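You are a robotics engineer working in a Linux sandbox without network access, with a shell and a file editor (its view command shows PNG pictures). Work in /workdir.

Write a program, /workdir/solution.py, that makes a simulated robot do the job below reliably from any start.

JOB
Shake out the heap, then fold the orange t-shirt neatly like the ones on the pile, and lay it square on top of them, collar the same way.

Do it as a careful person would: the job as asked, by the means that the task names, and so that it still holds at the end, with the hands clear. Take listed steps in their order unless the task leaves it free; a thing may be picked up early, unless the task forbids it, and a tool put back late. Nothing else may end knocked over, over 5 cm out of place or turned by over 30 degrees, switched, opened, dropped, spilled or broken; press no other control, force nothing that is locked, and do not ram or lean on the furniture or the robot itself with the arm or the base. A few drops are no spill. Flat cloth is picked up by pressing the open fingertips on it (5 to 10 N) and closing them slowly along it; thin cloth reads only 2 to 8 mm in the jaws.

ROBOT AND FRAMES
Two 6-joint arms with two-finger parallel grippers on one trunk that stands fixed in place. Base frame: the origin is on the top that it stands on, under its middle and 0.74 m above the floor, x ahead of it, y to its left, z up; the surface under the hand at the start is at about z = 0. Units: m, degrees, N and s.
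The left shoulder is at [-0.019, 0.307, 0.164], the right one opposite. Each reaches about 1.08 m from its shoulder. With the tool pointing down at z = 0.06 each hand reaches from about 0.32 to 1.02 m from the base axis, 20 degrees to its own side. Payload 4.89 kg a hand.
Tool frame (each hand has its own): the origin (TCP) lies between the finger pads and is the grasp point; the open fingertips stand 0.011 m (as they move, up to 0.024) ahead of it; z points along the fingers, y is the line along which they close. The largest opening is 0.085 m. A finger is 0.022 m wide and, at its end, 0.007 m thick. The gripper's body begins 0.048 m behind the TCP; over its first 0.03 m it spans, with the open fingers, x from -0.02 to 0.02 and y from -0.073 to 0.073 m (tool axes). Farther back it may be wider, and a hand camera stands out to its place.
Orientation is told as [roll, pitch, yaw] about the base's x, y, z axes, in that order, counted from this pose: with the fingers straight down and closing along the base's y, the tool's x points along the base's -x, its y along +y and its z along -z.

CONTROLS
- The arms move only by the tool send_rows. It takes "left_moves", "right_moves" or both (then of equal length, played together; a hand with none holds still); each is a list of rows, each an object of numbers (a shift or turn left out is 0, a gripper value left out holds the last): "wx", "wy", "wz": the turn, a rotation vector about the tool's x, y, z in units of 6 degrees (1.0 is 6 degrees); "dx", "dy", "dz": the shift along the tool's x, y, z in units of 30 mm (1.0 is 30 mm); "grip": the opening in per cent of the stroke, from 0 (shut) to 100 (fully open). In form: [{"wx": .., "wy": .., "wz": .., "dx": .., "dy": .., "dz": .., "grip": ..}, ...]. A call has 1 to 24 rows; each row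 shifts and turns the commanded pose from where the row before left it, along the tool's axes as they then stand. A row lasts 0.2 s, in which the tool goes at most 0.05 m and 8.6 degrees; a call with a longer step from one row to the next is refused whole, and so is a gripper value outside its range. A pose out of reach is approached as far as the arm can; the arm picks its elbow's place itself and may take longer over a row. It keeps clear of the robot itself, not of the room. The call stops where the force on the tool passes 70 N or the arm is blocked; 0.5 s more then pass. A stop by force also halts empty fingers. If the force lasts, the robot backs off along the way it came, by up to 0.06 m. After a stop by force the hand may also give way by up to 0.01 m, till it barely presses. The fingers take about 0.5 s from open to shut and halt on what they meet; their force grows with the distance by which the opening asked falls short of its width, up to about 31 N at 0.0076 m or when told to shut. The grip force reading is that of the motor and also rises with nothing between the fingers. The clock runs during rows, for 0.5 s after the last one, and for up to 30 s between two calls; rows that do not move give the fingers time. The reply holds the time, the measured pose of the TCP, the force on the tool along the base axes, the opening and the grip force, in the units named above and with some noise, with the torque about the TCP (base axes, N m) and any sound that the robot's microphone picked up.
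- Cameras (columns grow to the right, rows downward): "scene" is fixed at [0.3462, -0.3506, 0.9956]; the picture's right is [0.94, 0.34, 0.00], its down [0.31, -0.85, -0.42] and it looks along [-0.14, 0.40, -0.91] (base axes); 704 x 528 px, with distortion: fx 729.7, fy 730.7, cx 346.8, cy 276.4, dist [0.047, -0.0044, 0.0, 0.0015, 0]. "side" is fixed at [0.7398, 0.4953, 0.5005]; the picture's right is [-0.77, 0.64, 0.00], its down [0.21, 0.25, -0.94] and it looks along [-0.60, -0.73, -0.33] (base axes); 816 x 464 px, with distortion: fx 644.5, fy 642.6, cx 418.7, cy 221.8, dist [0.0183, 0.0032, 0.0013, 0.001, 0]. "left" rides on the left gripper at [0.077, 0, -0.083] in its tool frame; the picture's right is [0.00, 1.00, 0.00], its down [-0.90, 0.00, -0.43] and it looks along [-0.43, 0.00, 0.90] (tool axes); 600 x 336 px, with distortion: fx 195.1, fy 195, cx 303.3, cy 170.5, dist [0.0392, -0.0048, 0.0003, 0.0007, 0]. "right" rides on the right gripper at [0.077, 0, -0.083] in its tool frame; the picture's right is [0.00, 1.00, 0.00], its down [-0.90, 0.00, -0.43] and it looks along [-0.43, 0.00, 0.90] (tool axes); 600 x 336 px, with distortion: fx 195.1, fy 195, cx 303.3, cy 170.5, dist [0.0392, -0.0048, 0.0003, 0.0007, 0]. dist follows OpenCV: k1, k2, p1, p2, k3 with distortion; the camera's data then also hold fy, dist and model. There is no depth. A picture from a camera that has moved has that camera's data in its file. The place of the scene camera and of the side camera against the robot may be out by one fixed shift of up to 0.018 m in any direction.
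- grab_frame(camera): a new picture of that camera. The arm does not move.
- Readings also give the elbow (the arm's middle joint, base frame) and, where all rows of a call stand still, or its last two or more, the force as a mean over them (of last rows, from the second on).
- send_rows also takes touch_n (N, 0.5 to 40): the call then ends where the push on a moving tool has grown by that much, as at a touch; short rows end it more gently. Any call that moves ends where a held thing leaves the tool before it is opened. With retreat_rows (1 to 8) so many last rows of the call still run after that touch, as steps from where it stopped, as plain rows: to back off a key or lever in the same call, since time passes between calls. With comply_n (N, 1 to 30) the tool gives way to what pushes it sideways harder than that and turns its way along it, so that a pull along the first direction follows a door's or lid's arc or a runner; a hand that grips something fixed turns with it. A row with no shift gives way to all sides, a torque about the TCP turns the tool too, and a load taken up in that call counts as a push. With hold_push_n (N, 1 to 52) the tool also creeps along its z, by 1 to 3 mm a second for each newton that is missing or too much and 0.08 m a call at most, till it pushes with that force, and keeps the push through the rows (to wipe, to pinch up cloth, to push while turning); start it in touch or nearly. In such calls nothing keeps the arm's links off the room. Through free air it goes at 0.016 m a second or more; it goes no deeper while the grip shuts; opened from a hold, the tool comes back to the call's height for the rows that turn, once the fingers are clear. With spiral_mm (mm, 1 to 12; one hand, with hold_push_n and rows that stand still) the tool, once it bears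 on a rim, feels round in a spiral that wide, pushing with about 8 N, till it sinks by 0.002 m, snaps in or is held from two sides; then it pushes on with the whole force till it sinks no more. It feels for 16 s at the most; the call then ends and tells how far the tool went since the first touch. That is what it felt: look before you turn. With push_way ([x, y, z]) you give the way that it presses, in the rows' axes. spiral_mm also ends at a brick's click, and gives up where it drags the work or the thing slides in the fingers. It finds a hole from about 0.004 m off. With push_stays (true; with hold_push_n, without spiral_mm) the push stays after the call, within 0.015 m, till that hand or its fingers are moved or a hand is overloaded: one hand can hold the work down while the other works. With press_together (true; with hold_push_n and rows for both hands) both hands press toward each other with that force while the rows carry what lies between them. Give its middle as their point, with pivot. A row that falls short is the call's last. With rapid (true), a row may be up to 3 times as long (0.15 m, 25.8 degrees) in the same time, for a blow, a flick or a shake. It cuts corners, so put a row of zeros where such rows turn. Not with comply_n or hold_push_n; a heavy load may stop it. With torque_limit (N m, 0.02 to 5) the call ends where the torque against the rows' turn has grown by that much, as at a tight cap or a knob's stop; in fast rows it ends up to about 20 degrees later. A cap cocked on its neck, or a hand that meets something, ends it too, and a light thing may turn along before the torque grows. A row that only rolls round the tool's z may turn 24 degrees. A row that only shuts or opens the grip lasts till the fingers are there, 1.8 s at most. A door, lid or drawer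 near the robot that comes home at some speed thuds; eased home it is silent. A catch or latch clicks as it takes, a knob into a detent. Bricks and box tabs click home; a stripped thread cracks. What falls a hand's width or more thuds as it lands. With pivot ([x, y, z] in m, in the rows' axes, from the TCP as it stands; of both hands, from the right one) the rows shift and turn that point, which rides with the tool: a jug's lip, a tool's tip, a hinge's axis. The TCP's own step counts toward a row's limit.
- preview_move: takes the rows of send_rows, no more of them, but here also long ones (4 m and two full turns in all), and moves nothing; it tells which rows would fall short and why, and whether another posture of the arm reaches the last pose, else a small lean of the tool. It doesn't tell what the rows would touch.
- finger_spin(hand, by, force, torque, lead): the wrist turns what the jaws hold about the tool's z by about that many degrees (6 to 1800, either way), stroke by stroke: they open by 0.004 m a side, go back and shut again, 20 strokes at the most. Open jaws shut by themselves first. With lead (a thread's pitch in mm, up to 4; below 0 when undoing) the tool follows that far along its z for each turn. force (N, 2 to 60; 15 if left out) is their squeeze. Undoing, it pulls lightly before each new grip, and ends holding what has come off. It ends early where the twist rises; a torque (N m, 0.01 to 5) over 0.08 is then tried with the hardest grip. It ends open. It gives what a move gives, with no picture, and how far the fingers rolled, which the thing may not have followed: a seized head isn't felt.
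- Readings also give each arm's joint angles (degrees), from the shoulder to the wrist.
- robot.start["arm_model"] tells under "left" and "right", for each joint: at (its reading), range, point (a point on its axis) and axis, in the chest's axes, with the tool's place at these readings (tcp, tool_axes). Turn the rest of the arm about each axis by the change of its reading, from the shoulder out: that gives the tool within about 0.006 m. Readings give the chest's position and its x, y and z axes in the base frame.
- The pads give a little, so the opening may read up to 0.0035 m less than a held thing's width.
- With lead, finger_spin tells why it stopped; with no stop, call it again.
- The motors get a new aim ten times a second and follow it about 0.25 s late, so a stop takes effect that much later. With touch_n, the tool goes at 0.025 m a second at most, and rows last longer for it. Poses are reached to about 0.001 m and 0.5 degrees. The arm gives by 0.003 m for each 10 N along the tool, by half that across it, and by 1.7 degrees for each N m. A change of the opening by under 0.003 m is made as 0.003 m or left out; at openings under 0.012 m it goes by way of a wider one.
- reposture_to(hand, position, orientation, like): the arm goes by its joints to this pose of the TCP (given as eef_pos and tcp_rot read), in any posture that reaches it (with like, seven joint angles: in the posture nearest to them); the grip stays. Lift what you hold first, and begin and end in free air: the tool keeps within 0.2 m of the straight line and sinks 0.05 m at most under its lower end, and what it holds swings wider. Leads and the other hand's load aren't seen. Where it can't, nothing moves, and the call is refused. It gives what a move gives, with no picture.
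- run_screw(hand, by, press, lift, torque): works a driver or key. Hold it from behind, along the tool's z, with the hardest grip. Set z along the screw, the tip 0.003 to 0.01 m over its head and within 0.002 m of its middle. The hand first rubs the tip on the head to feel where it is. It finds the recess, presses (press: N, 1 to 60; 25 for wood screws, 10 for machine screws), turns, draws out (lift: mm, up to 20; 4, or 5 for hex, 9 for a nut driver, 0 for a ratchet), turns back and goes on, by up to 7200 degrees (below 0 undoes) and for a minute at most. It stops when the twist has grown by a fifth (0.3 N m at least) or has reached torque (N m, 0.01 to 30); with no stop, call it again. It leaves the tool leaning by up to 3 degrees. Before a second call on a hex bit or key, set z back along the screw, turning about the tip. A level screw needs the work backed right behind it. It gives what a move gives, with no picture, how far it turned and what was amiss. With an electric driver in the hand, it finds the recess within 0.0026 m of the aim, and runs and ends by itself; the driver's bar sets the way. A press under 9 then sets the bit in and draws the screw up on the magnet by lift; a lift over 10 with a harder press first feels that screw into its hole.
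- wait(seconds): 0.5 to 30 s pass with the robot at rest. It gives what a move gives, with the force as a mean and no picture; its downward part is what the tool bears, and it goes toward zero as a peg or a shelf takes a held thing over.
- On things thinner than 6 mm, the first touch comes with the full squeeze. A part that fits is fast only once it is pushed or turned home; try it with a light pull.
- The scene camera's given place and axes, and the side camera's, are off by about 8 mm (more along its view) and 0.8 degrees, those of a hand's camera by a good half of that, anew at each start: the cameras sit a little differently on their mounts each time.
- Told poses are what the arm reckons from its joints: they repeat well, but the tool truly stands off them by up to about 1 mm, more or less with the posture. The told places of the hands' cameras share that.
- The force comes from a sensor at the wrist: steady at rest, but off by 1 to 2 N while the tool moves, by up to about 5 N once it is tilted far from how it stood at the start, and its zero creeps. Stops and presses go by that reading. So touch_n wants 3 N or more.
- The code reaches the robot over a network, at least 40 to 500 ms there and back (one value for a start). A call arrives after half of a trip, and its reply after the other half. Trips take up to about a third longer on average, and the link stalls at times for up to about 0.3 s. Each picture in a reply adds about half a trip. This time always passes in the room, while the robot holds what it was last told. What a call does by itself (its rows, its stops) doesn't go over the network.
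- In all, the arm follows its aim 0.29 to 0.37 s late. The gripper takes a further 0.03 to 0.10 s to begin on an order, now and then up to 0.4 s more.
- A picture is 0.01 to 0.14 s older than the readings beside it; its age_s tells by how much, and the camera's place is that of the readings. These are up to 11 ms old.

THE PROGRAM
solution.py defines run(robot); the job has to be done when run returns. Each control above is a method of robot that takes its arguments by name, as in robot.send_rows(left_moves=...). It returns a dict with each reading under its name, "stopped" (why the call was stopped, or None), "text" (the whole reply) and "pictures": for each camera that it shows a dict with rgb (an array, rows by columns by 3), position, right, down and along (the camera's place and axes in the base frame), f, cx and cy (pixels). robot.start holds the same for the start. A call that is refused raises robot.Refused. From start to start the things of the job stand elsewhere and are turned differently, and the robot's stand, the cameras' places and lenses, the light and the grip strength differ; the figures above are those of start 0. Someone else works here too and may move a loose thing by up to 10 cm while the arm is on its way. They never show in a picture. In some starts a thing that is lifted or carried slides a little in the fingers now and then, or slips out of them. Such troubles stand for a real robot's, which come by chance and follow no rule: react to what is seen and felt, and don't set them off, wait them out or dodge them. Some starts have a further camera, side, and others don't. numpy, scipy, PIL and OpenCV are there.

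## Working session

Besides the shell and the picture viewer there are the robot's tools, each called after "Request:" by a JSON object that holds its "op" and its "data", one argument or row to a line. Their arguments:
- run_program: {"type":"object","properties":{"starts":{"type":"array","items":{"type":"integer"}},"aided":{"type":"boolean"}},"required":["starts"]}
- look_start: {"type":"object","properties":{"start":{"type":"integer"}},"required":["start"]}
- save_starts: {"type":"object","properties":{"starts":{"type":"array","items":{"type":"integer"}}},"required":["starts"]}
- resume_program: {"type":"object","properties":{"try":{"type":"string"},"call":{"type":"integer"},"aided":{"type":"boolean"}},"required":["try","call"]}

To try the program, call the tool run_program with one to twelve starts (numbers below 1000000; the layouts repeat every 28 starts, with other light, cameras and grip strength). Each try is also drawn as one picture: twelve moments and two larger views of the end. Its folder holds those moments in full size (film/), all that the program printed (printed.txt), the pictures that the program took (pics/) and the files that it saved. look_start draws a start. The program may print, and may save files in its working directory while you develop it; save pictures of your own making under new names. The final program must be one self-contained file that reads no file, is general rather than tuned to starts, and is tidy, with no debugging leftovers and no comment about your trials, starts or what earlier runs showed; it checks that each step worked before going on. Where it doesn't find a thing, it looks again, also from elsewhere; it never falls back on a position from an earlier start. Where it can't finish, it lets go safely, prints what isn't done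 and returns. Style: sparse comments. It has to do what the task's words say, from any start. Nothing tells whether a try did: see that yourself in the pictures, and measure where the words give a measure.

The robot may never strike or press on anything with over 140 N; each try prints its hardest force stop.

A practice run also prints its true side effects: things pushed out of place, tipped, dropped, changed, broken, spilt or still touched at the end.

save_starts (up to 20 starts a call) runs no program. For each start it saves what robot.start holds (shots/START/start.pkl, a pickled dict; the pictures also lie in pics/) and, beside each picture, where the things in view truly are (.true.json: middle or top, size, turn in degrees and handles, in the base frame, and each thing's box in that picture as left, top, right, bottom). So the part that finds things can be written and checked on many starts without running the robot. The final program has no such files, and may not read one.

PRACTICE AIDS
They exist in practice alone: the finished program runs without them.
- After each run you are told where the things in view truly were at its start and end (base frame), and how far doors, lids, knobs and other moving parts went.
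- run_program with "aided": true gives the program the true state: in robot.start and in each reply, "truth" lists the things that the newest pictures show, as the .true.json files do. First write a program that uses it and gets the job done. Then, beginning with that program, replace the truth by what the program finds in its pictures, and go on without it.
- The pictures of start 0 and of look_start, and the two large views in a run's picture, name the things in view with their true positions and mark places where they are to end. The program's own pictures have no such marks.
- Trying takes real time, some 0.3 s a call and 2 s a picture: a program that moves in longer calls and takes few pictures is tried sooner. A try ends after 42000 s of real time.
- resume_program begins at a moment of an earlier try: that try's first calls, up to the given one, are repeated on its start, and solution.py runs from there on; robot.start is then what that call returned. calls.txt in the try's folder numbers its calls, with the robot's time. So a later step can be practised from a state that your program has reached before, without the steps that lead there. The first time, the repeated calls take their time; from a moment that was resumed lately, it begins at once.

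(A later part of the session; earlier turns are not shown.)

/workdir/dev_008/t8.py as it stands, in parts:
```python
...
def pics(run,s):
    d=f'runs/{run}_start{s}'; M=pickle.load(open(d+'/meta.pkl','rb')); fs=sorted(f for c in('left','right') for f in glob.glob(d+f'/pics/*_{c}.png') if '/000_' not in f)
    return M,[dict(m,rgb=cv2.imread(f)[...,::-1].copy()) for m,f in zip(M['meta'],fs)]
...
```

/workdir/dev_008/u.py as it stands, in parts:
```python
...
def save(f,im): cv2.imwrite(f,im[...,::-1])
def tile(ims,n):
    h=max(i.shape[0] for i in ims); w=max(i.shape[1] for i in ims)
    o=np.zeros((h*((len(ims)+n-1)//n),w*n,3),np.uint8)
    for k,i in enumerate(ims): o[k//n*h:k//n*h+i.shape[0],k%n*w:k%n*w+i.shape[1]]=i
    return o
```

```bash
cd /workdir; cat dev/p_see.py; cat dev/d1.py dev/dbg.py dev/mk.sh; cat dev/chain.py dev/sel.py dev/sel2.py dev/t8.py; ls runs | tail -15
```

```text
# -------------------------------------------------------------------- vision

BODY = 0.233    # half the width of the shirt's body
CELL = 0.003
GRID = np.stack(np.meshgrid(np.arange(-0.3, 1.1, CELL), np.arange(-0.9, 0.9, CELL), indexing="ij"), -1)


def sample(image, xy):
    """Interpolated values of a map at base-frame places."""
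    index = (np.asarray(xy)[..., :2] - GRID[0, 0]) / CELL
    return ndimage.map_coordinates(np.asarray(image, np.float32), np.moveaxis(index, -1, 0), order=1)


def disc(radius):
    n = 2 * int(round(radius / CELL)) + 1
    return cv2.getStructuringElement(cv2.MORPH_ELLIPSE, (n, n))


def morph(mask, operation, radius):
    return cv2.morphologyEx(mask.astype(np.uint8), operation, disc(radius)) > 0


def smooth(image, sigma, weight=None):
    if weight is None:
        return cv2.GaussianBlur(image.astype(np.float32), (0, 0), sigma / CELL)
    return smooth(image * weight, sigma) / (smooth(weight, sigma) + 1e-4)


def patches(mask, least=0.004):
    """Connected parts of a map that cover at least that area, largest first."""
    labels, _ = ndimage.label(mask)
    sizes = np.bincount(labels.ravel())[1:] * CELL ** 2
    return [labels == k + 1 for k in np.argsort(-sizes) if sizes[k] >= least]


def project(pic, points):
    """Pixels of base-frame points, and their depth."""
    d = points - np.asarray(pic["position"])
    depth = d @ np.asarray(pic["along"])
    x, y = (d @ np.asarray(pic[k]) / np.maximum(depth, 1e-3) for k in ("right", "down"))
    k1, k2, p1, p2, k3 = pic.get("dist", np.zeros(5))
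    r2 = np.minimum(x * x + y * y, 4.0)
    gain = 1 + r2 * (k1 + r2 * (k2 + r2 * k3))
    u = (x * gain + 2 * p1 * x * y + p2 * (r2 + 2 * x * x)) * pic["f"] + pic["cx"]
    v = (y * gain + 2 * p2 * x * y + p1 * (r2 + 2 * y * y)) * pic.get("fy", pic["f"]) + pic["cy"]
    bad = (depth < 0.01) | (r2 >= 4)
    return np.where(bad, -9, u).astype(np.float32), np.where(bad, -9, v).astype(np.float32), depth


def shadow(pic, bodies):
    """The pixels that these capsules cover."""
    mask = np.zeros(pic["rgb"].shape[:2], np.uint8)
    for body in bodies:
        points = np.linspace(body[:3], body[3:6], 30)
        for u, v, depth, point in zip(*project(pic, points), points):
            if u != -9:
                slant = np.linalg.norm(point - pic["position"]) / depth
                cv2.circle(mask, (int(u), int(v)), int(min(pic["f"] * (body[6] + 0.006) * slant / depth, 300)), 1, -1)
    return mask > 0


class Chart:
    """A picture laid onto the level plane at height z: what is cloth, and what is seen at all."""

    def __init__(self, pic, z=0.004):
        rgb = pic["rgb"].astype(np.float32)
        light = rgb.mean(2)
        pale = (np.abs(rgb[..., 0] - rgb[..., 2]) < 0.25 * light) & (light > 60)
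        pale &= light >= np.percentile(light[pale], 50) if pale.any() else True
        rgb *= 180 / (np.median(rgb[pale], 0) if pale.sum() > 500 else 180)
        rgb = np.dstack([rgb, ~shadow(pic, pic.get("bodies", []))]).astype(np.float32)
        u, v, _ = project(pic, np.dstack([GRID, np.full(GRID.shape[:2], z)]))
        red, green, blue, free = np.moveaxis(cv2.remap(rgb, u, v, cv2.INTER_LINEAR), -1, 0)
        self.pic, self.red, self.blue, self.light = pic, red, blue, (red + green + blue) / 3
        self.warm = (red - blue) / (red + blue + 40)
        self.cloth = morph((self.warm > 0.25) & (red > 60), cv2.MORPH_OPEN, 0.003)
        self.cloth = morph(self.cloth, cv2.MORPH_CLOSE, 0.006)
        dark = morph((self.light < 85) & (self.warm < 0.15), cv2.MORPH_OPEN, 0.006)
        self.seen = (free > 0.99) & ~morph(dark, cv2.MORPH_DILATE, 0.009)
        self.bare = self.seen & ~self.cloth


def table_edge(charts, inside):
    """The table's edge beyond the given places: how well it stands out, its outward direction and its distance."""
    near = (np.linalg.norm(GRID, axis=2) < 0.85) & (GRID[..., 0] > 0.05)
    views = []
    for chart in charts:
        clear = morph(chart.bare, cv2.MORPH_ERODE, 0.015)[near]
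        tones = np.log(chart.light + 10), 1.5 * np.log((chart.red + 10) / (chart.blue + 10))
        views.append((clear, [np.dstack(np.gradient(smooth(tone, 0.005)))[near] * clear[:, None] for tone in tones]))
    places, distances, best = GRID[near], np.arange(300) * CELL, (0.0, None, None)
    for angle in range(-80, 81):
        normal = heading(angle)[:2]
        bins = np.clip((places @ normal / CELL).round().astype(int), 0, None)

        def total(values):
            return ndimage.gaussian_filter1d(np.bincount(bins, values, 300), 1.5)

        steps = [np.hypot(*(total(np.clip(slope @ normal, -0.01, 0.01)) for slope in slopes)) / (total(clear) + 30)
                 for clear, slopes in views]
        score = np.sort(steps, 0)[-2] + 0.2 * np.mean(steps, 0)
        score *= (distances > max((inside @ normal).max(), 0.3)) & (distances < 0.75)
        best = max(best, (score.max(), heading(angle), distances[score.argmax()]), key=lambda b: b[0])
    return best


class Frame:
    """A place on the table with a forward direction; coordinates are (ahead, to the left, up)."""

    def __init__(self, origin, degrees, side=1):
        self.origin, self.angle = at(origin), degrees
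        self.ahead, self.left = heading(degrees), side * heading(degrees + 90)

    def __call__(self, a=0.0, b=0.0, z=0.0):
        return self.origin + np.multiply.outer(a, self.ahead) + np.multiply.outer(b, self.left) + z * UP

    def local(self, xy):
        d = np.asarray(xy)[..., :2] - self.origin[:2]
        return d @ self.ahead[:2], d @ self.left[:2]

    def box(self, a0, a1, b0, b1):
        a, b = self.local(GRID)
        return (a > a0) & (a < a1) & (b > b0) & (b < b1)


def find_print(chart, region, angles):
    """The chest print: how well it stands out, and a frame at its middle that looks along the shirt."""
    cloth = morph(chart.cloth & chart.seen, cv2.MORPH_ERODE, 0.009)
    tint = np.log((chart.blue + 12) / (chart.red + 12))
    ink = np.clip(tint - smooth(tint, 0.035, cloth * 1.0), -0.1, 0.3) * cloth
    window = np.stack(np.mgrid[-36:37, -36:37], -1) * CELL
    found = []
    for angle in angles:
        a, b = Frame((0, 0), angle).local(window)
        band = np.clip((0.015 - np.abs(a)) / CELL, 0, 1)
        rim = ((np.abs(a) < 0.036) & (np.abs(b) < 0.1) & ((np.abs(a) > 0.018) | (np.abs(b) > 0.078))) * 1.0
        thirds = [band * (np.abs(b - middle) < 0.024) for middle in (-0.048, 0, 0.048)]
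        parts = [cv2.filter2D(ink.astype(np.float32), -1, k / k.sum()) for k in thirds + [rim]]
        score = (np.mean(parts[:3], 0) + np.min(parts[:3], 0)) / 2 - parts[3]
        index = np.unravel_index(np.where(region, score, -1).argmax(), score.shape)
        peak = np.maximum(score - 0.8 * score[index], 0) * (np.abs(GRID - GRID[index]).max(2) < 0.03) + 1e-12
        found.append((score[index], np.tensordot(peak, GRID, 2) / peak.sum()))
    scores = np.array([score for score, _ in found])
    weights = np.maximum(scores - scores.max() + 0.015, 0)
    return scores.max(), Frame(found[scores.argmax()][1], np.average(angles, weights=weights))


def fit_folded(cloth, bare, patch):
    """Fit a folded shirt's outline: misfit, a frame in its middle that looks to the collar, length, width."""
    inside = ndimage.distance_transform_edt(~bare) - ndimage.distance_transform_edt(bare)
    near = smooth(inside * CELL, 0.003)
    known = morph(cloth, cv2.MORPH_DILATE, 0.006) | bare
    hidden = morph(~known, cv2.MORPH_DILATE, 0.009)

    def residuals(x):
        a, b = x[3] / 2, x[4] / 2
        half = np.array([(-a, 0), (-a, b), (a - 0.028, b), (a, 0.073), (a - 0.02, 0.03), (a - 0.02, 0)])
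        line = np.vstack([np.linspace(p, q, n, endpoint=False) for p, q, n in zip(half, half[1:], (10, 22, 7, 5, 2))])
        points = Frame(x[:2], x[2] * 300)(*np.vstack([line, line * [1, -1]]).T)
        return np.append(sample(near, points) * (1 - sample(hidden, points)), [x[3] - 0.35, x[4] - 0.28] * np.array(0.3))

    middle, (w, h), angle = cv2.minAreaRect(GRID[patch].astype(np.float32))
    fits = [optimize.least_squares(residuals, [*middle, (angle + turn) / 300, 0.35, 0.28], loss="soft_l1", f_scale=0.004,
                                   x_scale=0.01, max_nfev=25) for turn in (0, 90, 180, 270)]
    fits.sort(key=lambda f: f.cost)
    x = fits[0].x
    return np.abs(fits[0].fun).mean(), Frame(x[:2], (x[2] * 300 + 180) % 360 - 180), x[3], x[4]


def merged(charts):
    """Cloth that no view contradicts, and table that some view shows bare."""
    bare = np.any([chart.bare for chart in charts], 0)
    return np.any([chart.cloth for chart in charts], 0) & ~bare, bare


def extreme(patch, merit):
    """The tip of a patch where a map is highest, and the way it points."""
    tip = GRID[patch & (merit > merit[patch].max() - 0.006)]
    tip = tip[np.linalg.norm(tip - GRID[patch][merit[patch].argmax()], axis=1) < 0.04].mean(0)
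    behind = GRID[patch & (np.linalg.norm(GRID - tip, axis=2) < 0.05)].mean(0)
    return at(tip), unit(at(tip - behind))


def border(chart, starts, way, length):
    """How far from each start the cloth ends on bare table; NaN where that is not seen."""
    steps = np.arange(0, length, 0.001)
    points = starts[:, None] + steps[:, None] * way
    cloth, seen = sample(smooth(chart.cloth, 0.002), points) > 0.5, sample(chart.seen, points) > 0.5
    first = (~cloth).argmax(1)
    good = (first > 0) & seen[np.arange(len(first)), np.minimum(first + 5, len(steps) - 1)]
    return np.where(good, steps[first], np.nan)


def centred(chart, frame, along):
    """Move a frame sideways to the middle between the shirt's side edges, as far as they are seen."""
    errors = []
    for side in (1, -1):
        excess = 0.15 + border(chart, frame(along, np.full_like(along, 0.15 * side)), side * frame.left, 0.15) - BODY
        excess = excess[np.abs(excess) < 0.04]
        if len(excess) > 3:
            errors.append(side * np.median(excess))
    return Frame(frame(0, np.mean(errors or [0])), frame.angle)


def line_fit(x, y):
    """Offset and slope of the straight line that most points lie on, or None."""
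    x, y = x[np.isfinite(y)], y[np.isfinite(y)]
    if len(x) < 6:
        return None
    slope, offset = stats.siegelslopes(y, x)
    return offset, slope

VAR={}
#VAR
P['notes']=1
class MockJob(Job):
    def survey(s):
        import json,glob
        L=s.L; tr=max([t for f in glob.glob(f'/workdir/shots/{L}/pics/*.true.json') for t in json.load(open(f))['things'] if t['name'][0]=='f'],key=lambda t:t['centre'][2])
        s.tp=Frame(tr['centre'],tr['yaw']+90); s.heap=at(s.spy.tr['centre']); s.edge=.5 if L in(2,3,10,15,26) else .45
        s.side=-1 if L==4 else 1; s.near='right' if s.side>0 else 'left'; s.table=Frame((0,0),45*s.side,s.side); s.middle=s.table(s.edge-.245,-.235); s.rig.rim=s.table.ahead,s.edge
        s.rig.park(OTHER[s.near]); s.gauge(s.tp.origin); s.top=.032; s.feel_top(); s.level=.039; s.rig.bias[s.near]*=0; s.n=0; s.rng=np.random.default_rng(int(MOCK)); s.J=lambda k: s.rng.uniform(-k,k)*(MOCK!='1')
    def outline(s,pic): return s.tp,np.array([.349,.273]),Frame(s.tp(.008),s.tp.angle)
    def chart(s,pic,z=0): return None
    def print_on_pile(s,h,r): s.rig.park(OTHER[s.near]); s.rig.view(s.near,s.pile.origin); return None,.2,s.mark
    def check(s):
        s.print_on_pile(0,0); s.checks=getattr(s,'checks',0)+1
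        if 'redo' in FAULT and s.checks==1: raise Failed('mock redo')
    def shirt(s,c,region=True):
        import inspect; who=[f.function for f in inspect.stack()[1:3]]
        if who[0]=='find_heap':
            p=at(s.spy.tr['own_corners'][2]); q=s.heap
            if getattr(s,'flipped',0): p=s.table(.15,-.47); q=s.table(.2,-.2)
        elif who[0]=='pinch_end': p=Frame(s.middle,55*(1 if s.rig.holds('left') else -1))(-.15+s.J(.06),s.J(.04)); q=s.middle
        else: p=s.middle+[-.02+s.J(.06),-.1+s.J(.06),0]; q=p+[.1,.04,0]
        f=Frame(p,bearing(q-p)+s.J(25)); a,b=f.local(GRID); return (a>0)&(a<.12)&(abs(b)<a*.5)|(np.hypot(a-.15,b)<.09)
    def hem_corners(s,c):
        s.n+=1
        return None if s.n==0 else (s.middle+[-.02+s.J(.035),.25+s.J(.03),0],s.middle+[-.045+s.J(.035),-.21+s.J(.03),0])
    def read_flat(s,lane):
        s.rig.park(OTHER[s.near]); s.rig.view(s.near,lane(s.edge-.22)); s.flats=getattr(s,'flats',0)+1
        if 'flip' in FAULT and s.flats==1: s.sleeve=OTHER[s.near],unit(-s.table.left-.4*s.table.ahead); s.flipped=1; raise Failed('mock flip')
        return Frame(lane(s.edge-.11+s.J(.04),s.J(.02)),lane.angle+s.J(5))
    def read_half(s,bench): s.rig.park(OTHER[s.near]); s.rig.view(s.near,bench(.17,.03*s.held)); e=Frame(bench(s.J(.02),s.J(.02)),bench.angle+s.J(4)); return e,Frame(e(.185),e.angle+s.J(3))
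FAULT=__import__('os').environ.get('FAULT','')
def run(robot):
    import pickle,traceback,inspect,io
    out=_sys.stdout
    _sys.stdout=open('log.txt','w') if not MOCK else io.StringIO() if 'quiet' in FAULT else out
    L=layout(robot); spy=Spy(robot); P.update(VAR.get(L,{})); print('layout',L,VAR.get(L))
    job=(MockJob if MOCK else Job)(spy); job.L=L; job.spy=spy; rig=job.rig; meta=[]; notes=[]
    if MOCK:
        ws=iter([.79,.66]*9); rig.stretch=lambda: (rig.send(),next(ws))[1]
    photo=rig.photo
    def logged(h):
        pic=photo(h); meta.append(dict({k:v for k,v in pic.items() if k!='rgb'},call=spy.n,cam=h,truth=spy.tr,who=[f.function for f in inspect.stack()[1:5]])); return pic
    rig.photo=logged
    def moment():
        rig.send(); spy.grab_frame(camera='scene')
    job.flat_moment=moment
    for name in ('survey','get_hold','take_tip','spread','take_hem','lay_flat','halve','track_pile','stack','check'):
        def wrap(f,name=name):
            def g(*a,**k):
                print('==',name,flush=True)
                try: r=f(*a,**k)
                except Failed as e:
                    notes.append('%s@%d: %s %s'%(name,spy.n,str(e)[:60],[f.name+':%d'%f.lineno for f in traceback.extract_tb(e.__traceback__)][1:4])); print('!!',notes[-1],flush=True)
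                    if not MOCK: spy.grab_frame(camera='scene')
                    if len(notes)>=P.get('notes',4): raise RuntimeError('enough')
                    raise
                if name=='survey':
                    print('edge',job.table.angle,job.edge,'top',job.top,'bias',rig.bias[job.near],'pile',job.pile.origin,job.pile.angle,job.size,'mark',job.pile.local(job.mark.origin))
                if name==P.get('stop'): notes.append('edge %.1f %.3f top %.3f pile %s %.1f'%(job.table.angle,job.edge,job.top,np.round(job.pile.origin[:2],3),job.pile.angle) if name=='survey' else ''); raise RuntimeError('stop')
                return r
            return g
        setattr(job,name,wrap(getattr(job,name)))
    try: job.run(); notes.append('ok')
    except Exception as e:
        traceback.print_exc(file=_sys.stdout); notes.append('FAILED %r'%e)
    if not MOCK:
        for c in ('side','scene'):
            if c in robot.start['pictures']: q=spy.grab_frame(camera=c)
        print('END',q.get('truth'))
        pickle.dump(dict(meta=meta,pile=hasattr(job,'pile') and (job.pile.origin,job.pile.angle,job.size,job.top),end=q.get('truth')),open('meta.pkl','wb'))
        _sys.stdout.close()
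    _sys.stdout=out; print(L,'t=%.0f'%spy.last['time_s'],'; '.join(notes))

import time as _time, sys as _sys
class Spy:
    def __init__(s,r): s.r=r; s.start=r.start; s.Refused=r.Refused; s.t0=_time.time(); s.n=0; s.last=r.start; s.tr=None; s._truth(r.start,False)
    def _truth(s,q,show=True):
        for t in q.get('truth') or []:
            if t['name'].startswith('orange'):
                s.tr=t
                if show: print('      T',t['own_corners'],t['neck'],'open',t['lies_open'],'top',t['top_z'])
    def __getattr__(s,name):
        def f(**kw):
            q=getattr(s.r,name)(**kw); s.n+=1
            if 'time_s' in q:
                s.last=q
                n=len(kw.get('left_moves') or kw.get('right_moves') or [])
                print('%3d %s%d%s t=%.1f r=%.0f'%(s.n,name[:4],n,''.join(' '+k[:5] for k in kw if 'moves' not in k),q['time_s'],_time.time()-s.t0),q['stopped'] or '',*['|%s %.3f %.3f %.3f F%.1f,%.1f,%.1f o%.1f'%(h[0],*q[h+'_eef_pos'],*q[h+'_wrist_force'],1000*q[h+'_opening']) for h in HANDS],'open',[t.get('lies_open') for t in q.get('truth') or []][:1],flush=True)
                ex=[l for l in q['text'].split('\n') if l and not l.startswith(('time_s','left','right','chest'))]
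                if ex: print('      X',ex)
                s._truth(q,False)
            else:
                print('%3d %s %s'%(s.n,name,kw.get('camera','')),flush=True); s._truth(q,kw.get('camera')!='side')
            return q
        return f
def layout(robot):
    p=robot.start['pictures']['scene']['position']
    return SCENES.get((round(float(p[0]),3),round(float(p[1]),3)))
SCENES= {(0.346, -0.351): 0, (0.103, 0.036): 1, (0.164, 0.147): 2, (0.252, 0.204): 3, (0.195, 0.125): 4, (0.154, -0.013): 5, (0.026, -0.054): 6, (0.112, -0.074): 7, (0.216, -0.228): 8, (-0.011, -0.061): 9, (0.293, -0.027): 10, (0.133, -0.217): 11, (0.113, -0.026): 12, (0.203, -0.27): 13, (0.073, 0.008): 14, (0.179, 0.087): 15, (0.068, -0.098): 16, (0.178, -0.18): 17, (0.079, 0.101): 18, (0.096, -0.004): 19, (0.178, -0.202): 20, (-0.046, 0.027): 21, (0.677, -0.298): 22, (-0.019, -0.132): 23, (0.209, -0.203): 24, (0.087, -0.16): 25, (0.122, 0.018): 26, (0.076, -0.147): 27}
#!/bin/bash
# mk.sh exp [mock starts]
cd /workdir; e=$1; shift
cat dev/p_kin.py dev/p_rig.py $(ls dev/p_see.py 2>/dev/null) dev/p_hand.py dev/p_job.py dev/dbg.py > solution.py; echo "MOCK=__import__('os').environ.get('MOCK')" >> solution.py; cat dev/$e.py >> solution.py
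[ $# -gt 0 ] && MOCK=1 python3 dev/mock.py "$@"
exit 0
import sys,pickle,numpy as np,re
# chain.py run starts: which corner each hand holds at every picture of spread/take_tip/read_flat
for s in sys.argv[2].split(','):
    d=f'runs/{sys.argv[1]}_start{s}'; out=[]; pos=None; stage=''
    for l in open(d+'/log.txt'):
        m=re.search(r'\|l (\S+) (\S+) (\S+) \S+ o(\S+) \|r (\S+) (\S+) (\S+) \S+ o(\S+)',l)
        if m: pos=np.array(m.groups(),float).reshape(2,4); n=l.split()[0]
        if l.startswith('=='): stage=l.split()[1]
        if l.startswith('!!'): out.append('!!'+l.split(':')[1][:28])
        if l.startswith(('flat','half','check')): out.append(l[:9])
        if l.startswith('width'): out.append('w'+l.split()[1][1:])
        if l.startswith('      T') and pos is not None:
            C=np.array(eval(l[8:l.index(']]')+2])); t=''
            for p in pos:
                if p[3]<12:
                    e=np.linalg.norm(C-p[:3]+[0,0,.02],axis=1); o=np.argsort(e); t+='+'.join('%s%d'%(('H0','H1','S2','S3')[k],100*e[k]) for k in o[:2] if k==o[0] or e[k]<.13).replace('H0','h').replace('H1','H').replace('S2','S').replace('S3','s')
                else: t+='-'
                t+='/'
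            t=f'{stage[:6]}[{t[:-1]}]'
            if t[-5:]!='[-/-]' and (not out or out[-1].split('@')[0]!=t): out.append(t+'@'+n)
    print(s,' '.join(out)); print()
import sys
from t8 import *
# sel.py out run starts who [max per start] [cols] [res]: top views of the pictures taken by that function
out,run,starts,who=sys.argv[1:5]; mx=int(sys.argv[5]) if len(sys.argv)>5 else 1; cols=int(sys.argv[6]) if len(sys.argv)>6 else 4; res=float(sys.argv[7]) if len(sys.argv)>7 else .002; ims=[]
for s in starts.split(','):
    M,ps=pics(run,s)
    for p in [p for p in ps if who in p['who']][:mx]:
        a=dict(x0=-.1,x1=.75,y0=-.45,y1=.45,res=res); im=ortho(p,z=.005,**a)
        if p['truth']:
            for c,t in zip(p['truth']['own_corners']+[p['truth']['neck']],'hHSsN'):
                q=(int((.45-c[1])/res),int((.75-c[0])/res)); cv2.circle(im,q,2,(0,0,255),-1); cv2.putText(im,t,(q[0]+3,q[1]),0,.5,(0,0,255),1)
        cv2.putText(im,'%s @%d'%(s,p['call']),(6,20),0,.6,(255,0,0),2); ims.append(im)
save('v/'+out+'.jpg',tile(ims,cols))
import sys
from t8 import *
# sel2.py out run cols start@call... : merged left/right top views of the picture(s) at and after that call
out,run,cols=sys.argv[1:4]; ims=[]; res=.002
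for sc in sys.argv[4:]:
    s,c=sc.split('@'); M,ps=pics(run,s); ps=[p for p in ps if int(c)<p['call']<=int(c)+2]
    a=dict(x0=0,x1=.7,y0=-.45,y1=.45,res=res); o=[ortho(p,z=.005,**a) for p in ps]; im=o[0]
    if len(o)>1:
        w=[(x[...,0].astype(int)-x[...,2])*2-3*np.maximum(90-x.max(2).astype(int),0) for x in o]; dark=[x.max(2)<70 for x in o]
        im=np.where(((w[0]<w[1])&~dark[0]|dark[1])[...,None],o[0],o[1]).copy()
    p=ps[0]
    for c_,t in zip(p['truth']['own_corners']+[p['truth']['neck']],'hHSsN'):
        q=(int((.45-c_[1])/res),int((.7-c_[0])/res)); cv2.circle(im,q,2,(0,0,255),-1); cv2.putText(im,t+'%d'%(100*c_[2]),(q[0]+3,q[1]),0,.5,(0,0,255),1)
    cv2.putText(im,sc,(6,20),0,.6,(255,0,0),2); ims.append(im)
save('v/'+out+'.jpg',tile(ims,int(cols)))
import sys,time
from u import *
G={}; exec(open('dev/p_kin.py').read()+open('dev/p_rig.py').read()+open('dev/p_see.py').read(),G); globals().update({k:v for k,v in G.items() if k not in('project','__builtins__')})
def pics(run,s):
    d=f'runs/{run}_start{s}'; M=pickle.load(open(d+'/meta.pkl','rb')); fs=sorted(f for c in('left','right') for f in glob.glob(d+f'/pics/*_{c}.png') if '/000_' not in f)
    return M,[dict(m,rgb=cv2.imread(f)[...,::-1].copy()) for m,f in zip(M['meta'],fs)]
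if __name__=='__main__':
  for s in (1,2,5,6,7,9,12,13,14,17,21):
    M,ps=pics('007',s); g=[p for p in ps if 'gauge' in p['who']][:3]; c,ang,_,_=M['pile']; pile=Frame(c,ang)
    tr=max([t for f in glob.glob(f'shots/{s}/pics/*.true.json') for t in json.load(open(f))['things'] if t['name'][0]=='f'],key=lambda t:t['centre'][2])
    ms=[find_print(Chart(p,.03),pile.box(-.1,.1,-.1,.1),ang+np.arange(-8,9,2)) for p in g]
    eyes=[at(p['position']) for p in g]; marks=[m[1].origin for m in ms]
    shrink=np.linalg.norm(eyes[0]-eyes[1])**2/((eyes[0]-eyes[1])@(eyes[0]-marks[0]-eyes[1]+marks[1]))
    print(s,round(g[0]['position'][2]-shrink*(g[0]['position'][2]-.03),4),[round(m[1].angle-tr['yaw']-90,1) for m in ms],[round(m[0],2) for m in ms])
011_start1036
011_start1037
011_start1038
012_start1008
012_start1009
012_start1010
012_start1011
012_start1012
012_start1016
012_start1019
012_start1021
012_start1024
012_start1030
012_start1032
012_start1034
```

```bash
cd /workdir; python3 dev/chain.py 012 1008,1021,1024,1010,1011,1009,1012,1016,1019,1030,1032,1034
```

```text
1008 take_t[S1/-]@19 w.706 spread[S1/s1]@28 lay_fl[H2/h2]@39 flat 0.2  half 0.19 check 0.2

1021 take_t[S1/-]@19 w.721 spread[S1/s1]@28 lay_fl[H1/h3]@39 flat 0.2  half 0.19 check 0.2

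1024 take_t[S1/-]@19 w.652 spread[S1/s1]@27 lay_fl[H2/h2]@38 flat 0.19 half 0.18 check 0.1

1010 take_t[S1/-]@19 w.685 spread[S1/h1]@27 spread[S1/h0]@35 spread[S1/h1]@35 spread[S1/-]@40 w.622 spread[S1/s1]@50 lay_fl[H3/h1]@61 flat 0.2  half 0.19 check 0.1

1011 take_t[S2/-]@19 w.725 spread[S2/-]@30 w.64 spread[S2/s1]@40 lay_fl[H2/h2]@51 flat 0.21 half 0.2  check 0.2

1009 take_t[S1/-]@19 w.739 spread[S1/-]@32 w.64 spread[S1/s1]@42 spread[S1/-]@55 w.694 spread[S2/h1]@65 spread[S2/-]@78 w.615 spread[S1/h5]@86 !! the shirt did not open out  spread[S1/h5]@94

1012 take_t[S1/-]@22 w.715 spread[S1/h1]@31 spread[S1/-]@44 w.636 spread[S1/s1]@54 spread[S2/s1]@62 spread[S1/-]@67 w.67 spread[S1/h2]@77 spread[S2/h2]@77 spread[S1/h2]@85 spread[S1/-]@90 w.627 spread[S1/h3]@97 !! the shirt did not open out  spread[S1/h3]@105

1016 take_t[S2/-]@19 w.558 spread[-/s6]@33 w.561 spread[-/s6]@43 w.579 spread[S1/s6]@53 spread[S1/-]@66 w.557 !! the shirt did not open out  spread[S2/H5]@74

1019 take_t[S1/-]@19 w.706 spread[S1/h2]@29 spread[S1/h1]@29 spread[S1/h2]@33 spread[S1/h1]@37 spread[S1/-]@42 w.622 spread[S1/h7]@49 spread[S1/h6]@57 spread[S1/-]@62 w.64 spread[S1/h5]@70 spread[S1/h6]@74 spread[S1/-]@83 w.634 spread[S1/h4]@90 !! the shirt did not open out  spread[S1/h4]@98

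1030 take_t[S0/-]@19 w.74 spread[S1/-]@31 w.676 spread[S0/s1]@42 spread[S0/-]@55 w.718 spread[S0/h1]@65 spread[S0/-]@78 w.601 spread[S0/h5]@85 spread[S0/h4]@89 !! the shirt did not open out  spread[S0/h4]@93

1032 take_t[S0/-]@19 w.706 spread[S1/h0]@29 spread[S1/-]@42 w.637 spread[S1/s1]@53 spread[S1/-]@66 w.711 spread[S1/h1]@77 spread[S1/-]@90 w.685 spread[S1/h1]@98 !! the shirt did not open out  spread[S1/h1]@106

1034 take_t[S1/-]@19 take_t[S2/-]@23 w.549 spread[-/s7]@33 w.555 spread[-/s7]@43 w.583 spread[S1/s7]@53 spread[S1/-]@66 w.597 spread[S1/H14]@76 !! the shirt did not open out  spread[S1/H14]@84
```

```bash
cd /workdir; python3 dev/sel2.py a 012 4 1009@42 1009@46 1009@50 1010@50 1012@54 1012@58 1012@62 1011@40 1030@42 1030@46 1030@50 1008@28 1032@53 1032@57 1032@61 1021@28; sed -n 30,75p runs/012_start1009/log.txt | cut -c1-260
```

```text
 17 send14 rapid t=33.7 r=363  |l 0.160 -0.218 0.791 F2.5,0.6,-1.1 o6.3 |r 0.420 -0.500 0.380 F0.1,0.4,-0.1 o85.2 open [0.07]
 18 send13 t=37.0 r=444  |l 0.420 0.132 0.384 F0.9,0.2,-0.3 o6.3 |r 0.420 -0.500 0.380 F-0.1,0.3,-0.2 o85.2 open [0.19]
 19 send13 rapid t=40.4 r=538  |l 0.596 0.390 0.222 F0.7,0.2,0.1 o6.3 |r 0.283 -0.058 0.399 F-0.8,1.0,0.2 o85.2 open [0.27]
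 20 grab_frame right
      T [[0.248, -0.037, 0.003], [0.512, 0.055, 0.014], [0.58, 0.388, 0.209], [0.41, -0.067, 0.013]] [0.436, 0.261, 0.006] open 0.27 top 0.226
 21 send8 rapid t=43.1 r=606  |l 0.597 0.390 0.222 F0.6,0.2,-0.1 o6.3 |r 0.252 -0.019 0.026 F0.5,0.1,0.6 o45.3 open [0.27]
 22 send7 hold_ t=46.7 r=716  |l 0.597 0.390 0.222 F0.4,-0.1,0.1 o6.3 |r 0.252 -0.019 0.027 F0.4,1.2,7.5 o3.6 open [0.27]
== spread
 23 send15 rapid t=50.7 r=819  |l 0.358 0.266 0.620 F1.6,-0.4,-0.8 o6.0 |r 0.363 -0.305 0.617 F-0.3,1.0,-0.7 o3.3 open [0.17]
 24 send4 t=52.3 r=862  |l 0.357 0.285 0.620 F0.6,-1.1,-0.7 o6.0 |r 0.363 -0.326 0.617 F-0.3,0.8,-0.6 o3.3 open [0.18]
 25 send4 t=53.9 r=905  |l 0.358 0.306 0.620 F0.5,-0.8,-0.2 o6.0 |r 0.363 -0.345 0.617 F-0.1,1.5,-0.5 o3.3 open [0.17]
 26 send4 t=55.4 r=943  |l 0.357 0.326 0.620 F1.4,-1.7,-0.1 o6.0 |r 0.363 -0.365 0.618 F-0.6,2.0,-0.3 o3.3 open [0.16]
 27 send4 t=57.0 r=983  |l 0.358 0.338 0.620 F0.4,-2.4,-0.3 o6.0 |r 0.363 -0.378 0.617 F0.0,2.1,-0.4 o3.3 open [0.15]
 28 send4 t=58.6 r=1020  |l 0.358 0.350 0.620 F0.8,-2.8,-0.4 o6.0 |r 0.362 -0.390 0.617 F0.3,3.1,-0.5 o3.3 open [0.15]
width 0.739
 29 send16 rapid t=62.8 r=1108  |l 0.230 0.323 0.563 F0.3,-0.9,-0.1 o6.0 |r 0.234 -0.365 0.563 F-0.5,1.5,-0.7 o3.3 open [0.16]
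 30 send16 t=66.8 r=1203  |l 0.529 0.280 0.248 F0.2,0.3,0.4 o6.0 |r 0.433 -0.189 0.100 F-0.3,0.8,0.2 o3.3 open [0.28]
 31 send3 t=68.6 r=1246  |l 0.529 0.280 0.247 F0.2,0.5,0.3 o6.0 |r 0.433 -0.189 0.099 F-0.4,0.3,0.3 o59.7 open [0.28]
 32 send7 rapid t=70.8 r=1308  |l 0.529 0.281 0.247 F0.6,0.4,-0.3 o6.0 |r 0.286 0.026 0.400 F-0.7,0.0,-0.3 o85.2 open [0.28]
 33 grab_frame right
      T [[0.379, -0.141, 0.014], [0.496, -0.023, 0.001], [0.53, 0.298, 0.235], [0.299, -0.081, 0.002]] [0.497, 0.195, -0.028] open 0.28 top 0.251
 34 send6 rapid t=73.0 r=1371  |l 0.529 0.280 0.247 F0.4,0.7,-0.1 o6.0 |r 0.314 -0.088 0.024 F0.0,0.3,0.6 o55.2 open [0.28]
 35 send7 hold_ t=80.8 r=1569  |l 0.529 0.280 0.247 F0.3,0.3,0.0 o6.0 |r 0.315 -0.087 0.026 F1.0,2.0,7.2 o4.5 open [0.27]
 36 send14 rapid t=84.6 r=1664  |l 0.356 0.221 0.619 F1.0,-1.0,-1.2 o6.0 |r 0.359 -0.259 0.618 F0.0,0.5,-0.6 o3.9 open [0.14]
 37 send4 t=86.2 r=1699  |l 0.356 0.241 0.619 F1.4,-0.8,-0.8 o6.0 |r 0.360 -0.279 0.618 F-0.1,0.9,-0.3 o3.9 open [0.14]
 38 send4 t=87.8 r=1737  |l 0.356 0.261 0.619 F1.1,-1.4,-0.9 o6.0 |r 0.360 -0.299 0.618 F-0.2,0.6,-0.7 o3.9 open [0.13]
 39 send4 t=89.4 r=1776  |l 0.356 0.281 0.619 F1.0,-1.3,0.0 o6.0 |r 0.359 -0.319 0.618 F0.3,1.3,0.3 o3.9 open [0.13]
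 40 send4 t=91.0 r=1814  |l 0.356 0.301 0.619 F0.9,-2.8,-0.4 o6.0 |r 0.360 -0.339 0.618 F-0.1,2.7,-0.7 o3.9 open [0.13]
width 0.64
 41 send12 rapid t=94.3 r=1896  |l 0.358 0.300 0.619 F1.0,-2.1,-0.8 o6.0 |r 0.357 -0.342 0.619 F-0.4,2.5,-0.8 o3.9 open [0.12]
 42 send13 t=97.7 r=1982  |l 0.530 0.298 0.325 F0.4,-2.0,-0.7 o6.0 |r 0.534 -0.339 0.324 F-0.7,2.9,-0.4 o3.9 open [0.33]
 43 grab_frame left
      T [[0.279, -0.188, 0.002], [0.371, 0.143, 0.006], [0.528, 0.316, 0.313], [0.53, -0.328, 0.305]] [0.53, 0.008, 0.162] open 0.33 top 0.329
 44 grab_frame right
      T [[0.279, -0.188, 0.002], [0.371, 0.143, 0.006], [0.528, 0.316, 0.313], [0.53, -0.328, 0.305]] [0.533, 0.007, 0.163] open 0.33 top 0.329
 45 send16 rapid t=102.3 r=2099  |l 0.357 0.300 0.490 F0.9,-1.8,-0.5 o6.0 |r 0.357 -0.344 0.490 F-0.5,1.6,0.2 o3.9 open [0.12]
 46 send16 rapid t=106.3 r=2198  |l 0.531 0.298 0.325 F0.2,-1.1,-0.5 o6.0 |r 0.535 -0.339 0.324 F-0.5,2.5,-0.9 o3.9 open [0.33]
 47 grab_frame left
      T [[0.277, -0.174, 0.01], [0.373, 0.144, 0.006], [0.529, 0.316, 0.312], [0.531, -0.328, 0.304]] [0.531, 0.008, 0.162] open 0.33 top 0.329
 48 grab_frame right
      T [[0.277, -0.174, 0.01], [0.373, 0.144, 0.006], [0.529, 0.316, 0.312], [0.531, -0.328, 0.304]] [0.533, 0.008, 0.162] open 0.33 top 0.329
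 49 send16 rapid t=111.1 r=2318  |l 0.358 0.301 0.490 F1.2,-1.5,-0.7 o6.0 |r 0.357 -0.343 0.490 F0.2,2.0,-0.3 o3.9 open [0.12]
 50 send16 rapid t=115.1 r=2421  |l 0.531 0.299 0.325 F0.3,-2.1,-0.2 o6.0 |r 0.536 -0.340 0.324 F0.0,2.3,0.0 o3.9 open [0.33]
 51 grab_frame left
      T [[0.278, -0.188, 0.002], [0.367, 0.143, 0.006], [0.529, 0.316, 0.313], [0.532, -0.329, 0.305]] [0.531, 0.009, 0.162] open 0.33 top 0.329
 52 grab_frame right
```

View /workdir/v/a.jpg

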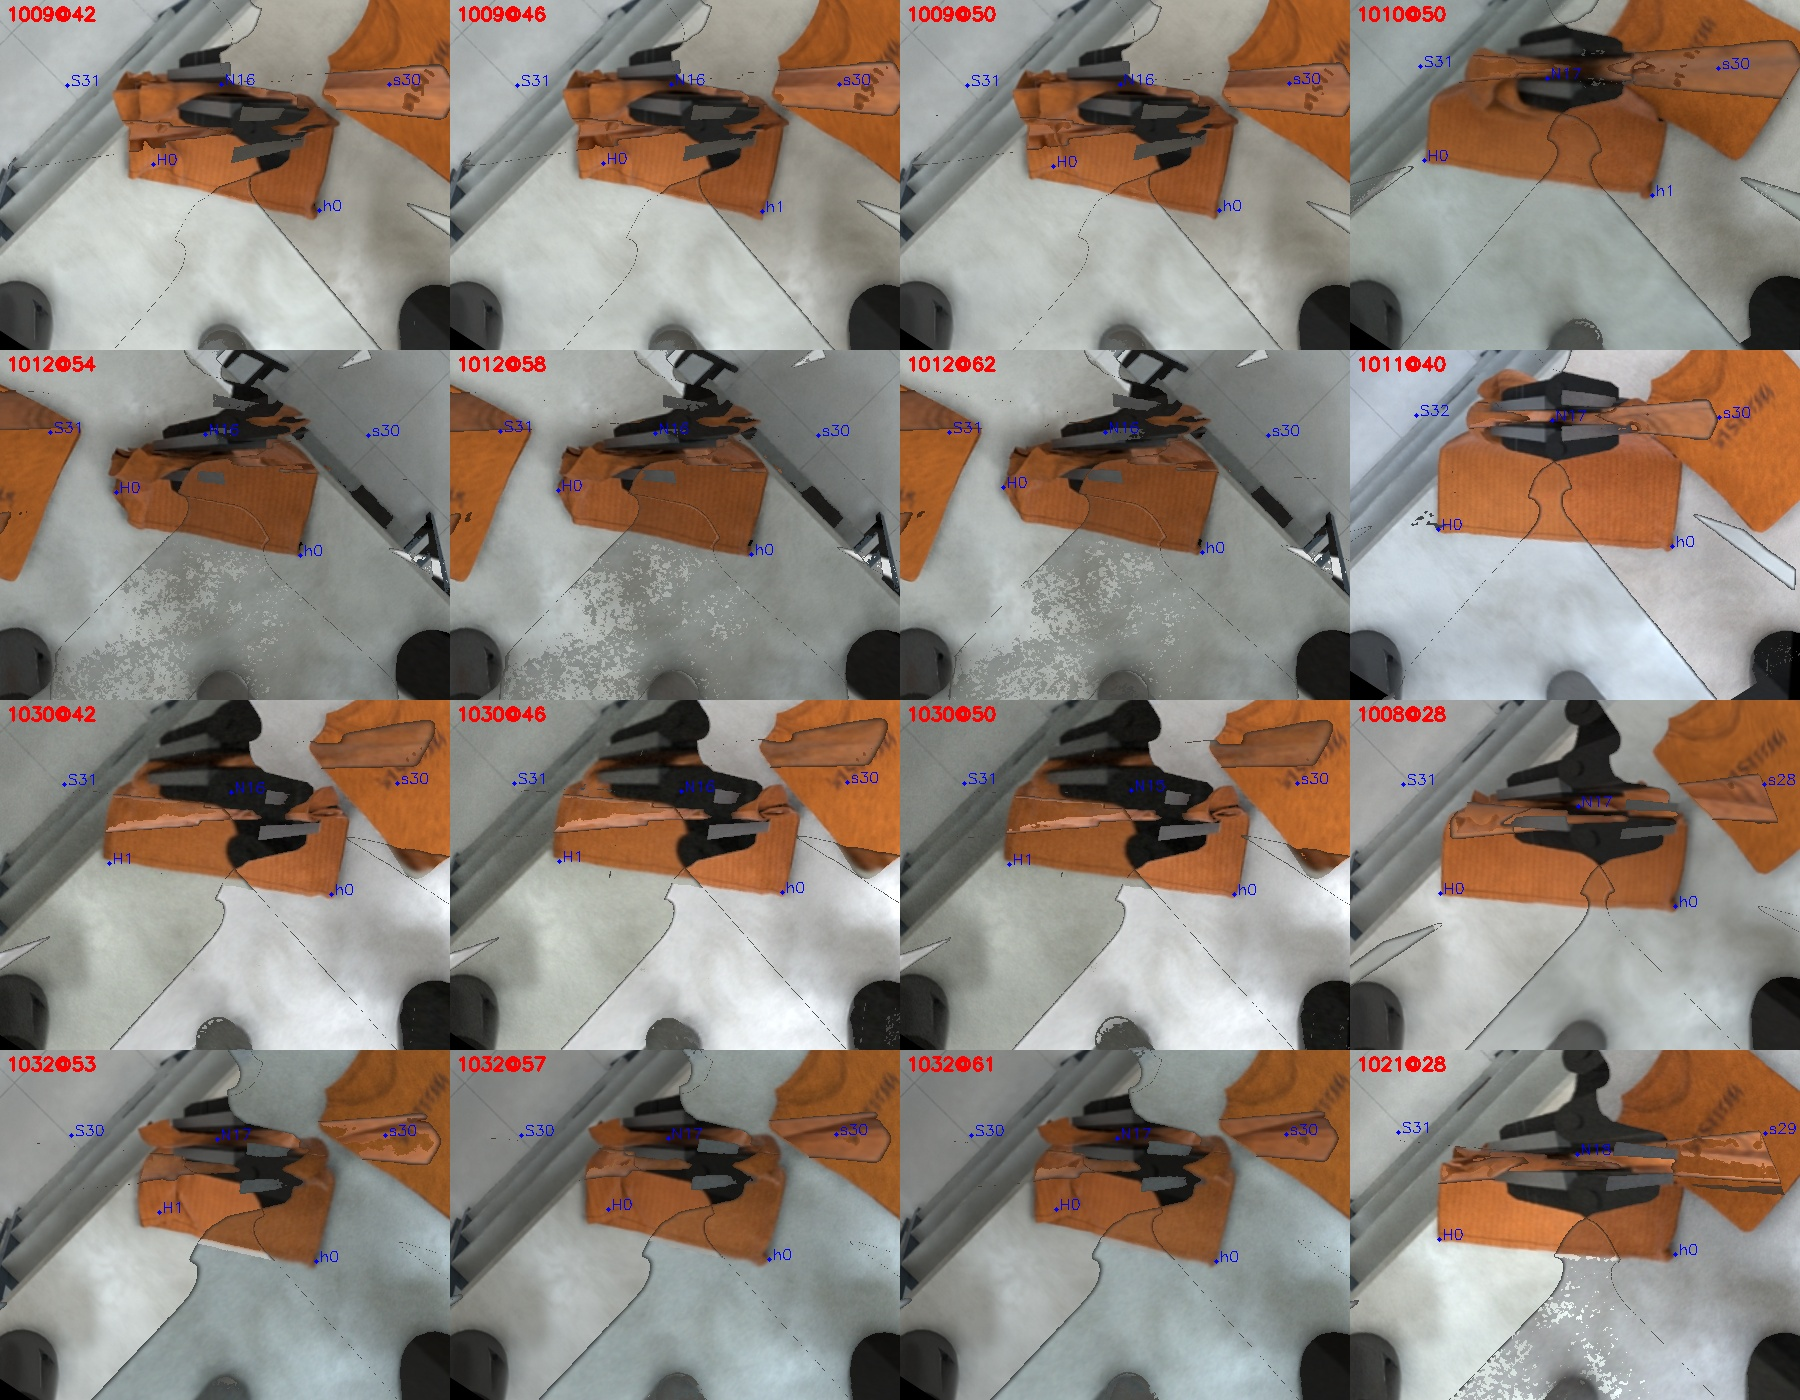

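```bash
cd /workdir; cat > dev/raw.py <<'E'
import sys
from t8 import *
# raw.py out run cols start@call... : raw hand pictures just after that call
out,run,cols=sys.argv[1:4]; ims=[]
for sc in sys.argv[4:]:
    s,c=sc.split('@'); M,ps=pics(run,s)
    for p in [p for p in ps if int(c)<p['call']<=int(c)+2]:
        im=p['rgb'].copy(); cv2.putText(im,sc+' '+p['cam'],(6,20),0,.6,(255,0,0),2); ims.append(im)
save('v/'+out+'.jpg',tile(ims,int(cols)))
E
cat dev/u.py; python3 dev/raw.py a 012 4 1009@42 1012@54 1032@53 1030@42 1010@50 1011@40 1008@28 1021@28; python3 -c "
import pickle
s=pickle.load(open('shots/0/start.pkl','rb')); print([j['range'] for j in s['arm_model']['left']['joints']] if 'joints' in s['arm_model']['left'] else s['arm_model']['left'])"; ls runs/012_start1009 runs/012_start1009/film
```

```text
import pickle,json,numpy as np,cv2,glob,os
def project(p,P):
    P=np.asarray(P,float); d=P-np.asarray(p['position'])
    z=d@np.asarray(p['along']); zz=np.where(z>1e-3,z,1e-3)
    x=d@np.asarray(p['right'])/zz; y=d@np.asarray(p['down'])/zz
    k1,k2,p1,p2,k3=p['dist']; r2=x*x+y*y
    ok=(z>1e-3)&(r2<4.0)
    f=1+k1*r2+k2*r2*r2+k3*r2**3
    u=(x*f+2*p1*x*y+p2*(r2+2*x*x))*p['f']+p['cx']; v=(y*f+p1*(r2+2*y*y)+2*p2*x*y)*p['fy']+p['cy']
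    return np.where(ok,u,-1e4),np.where(ok,v,-1e4)
def ortho(p,x0=-0.6,x1=1.1,y0=-1.0,y1=1.0,res=0.003,z=0):
    xs=np.arange(x1,x0,-res); ys=np.arange(y1,y0,-res)
    X,Y=np.meshgrid(xs,ys,indexing='ij')
    u,v=project(p,np.stack([X,Y,X*0+z],-1))
    return cv2.remap(p['rgb'],u.astype('f4'),v.astype('f4'),cv2.INTER_LINEAR)
def grid(im,x0=-0.6,x1=1.1,y0=-1.0,y1=1.0,res=0.003):
    im=im.copy()
    for x in np.arange(-1,1.3,.2):
        r=int((x1-x)/res); cv2.line(im,(0,r),(im.shape[1],r),(0,200,0),1); cv2.putText(im,'%.1f'%x,(2,r-2),0,.4,(255,255,0))
    for y in np.arange(-1.2,1.3,.2):
        c=int((y1-y)/res); cv2.line(im,(c,0),(c,im.shape[0]),(0,200,0),1); cv2.putText(im,'%.1f'%y,(c+2,12),0,.4,(255,255,0))
    return im
def loadpic(f):
    p=json.load(open(f[:-4]+'.json')); p['rgb']=cv2.imread(f)[...,::-1].copy()
    for k in ['position','right','down','along','dist']: p[k]=np.array(p[k],float)
    return p
def save(f,im): cv2.imwrite(f,im[...,::-1])
def tile(ims,n):
    h=max(i.shape[0] for i in ims); w=max(i.shape[1] for i in ims)
    o=np.zeros((h*((len(ims)+n-1)//n),w*n,3),np.uint8)
    for k,i in enumerate(ims): o[k//n*h:k//n*h+i.shape[0],k%n*w:k%n*w+i.shape[1]]=i
    return o
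{'at': [34.92, 15.7, 0.0, 86.54, 102.29, 89.99, 34.9], 'range': [[-170.0, 170.0], [-95.0, 112.0], [0.0, 0.0], [2.0, 164.0], [-66.0, 273.0], [-170.0, 170.0], [-175.0, 175.0]], 'point': [[0.06, 0.42, 0.0], [-0.019, 0.3069, 0.0], [-0.019, 0.3069, 0.0], [0.1503, 0.3484, 0.4092], [0.4644, 0.1291, 0.3261], [0.3917, 0.025, 0.3261], [0.4737, -0.0323, 0.2262]], 'axis': [[0.0, 0.0, -1.0], [0.5725, 0.8199, 0.0], [0.0, 0.0, 0.0], [0.5725, 0.8199, 0.0], [-0.5725, -0.8199, 0.0], [0.8199, -0.5725, 0.0009], [-0.0006, 0.0007, 1.0]], 'slides': [False, False, False, False, False, False, False], 'tcp': [0.4738, -0.0324, 0.0842], 'tool_axes': [[-1.0, 0.0004, -0.0006], [0.0004, 1.0, -0.0007], [0.0006, -0.0007, -1.0]]}
runs/012_start1009:
calls.txt
film
film.png
log.txt
meta.pkl
pics
printed.txt
solution.py

runs/012_start1009/film:
00_0s.png
01_16s.png
02_30s.png
03_51s.png
04_69s.png
05_94s.png
06_111s.png
07_132s.png
08_158s.png
09_188s.png
10_213s.png
11_218s.png
```

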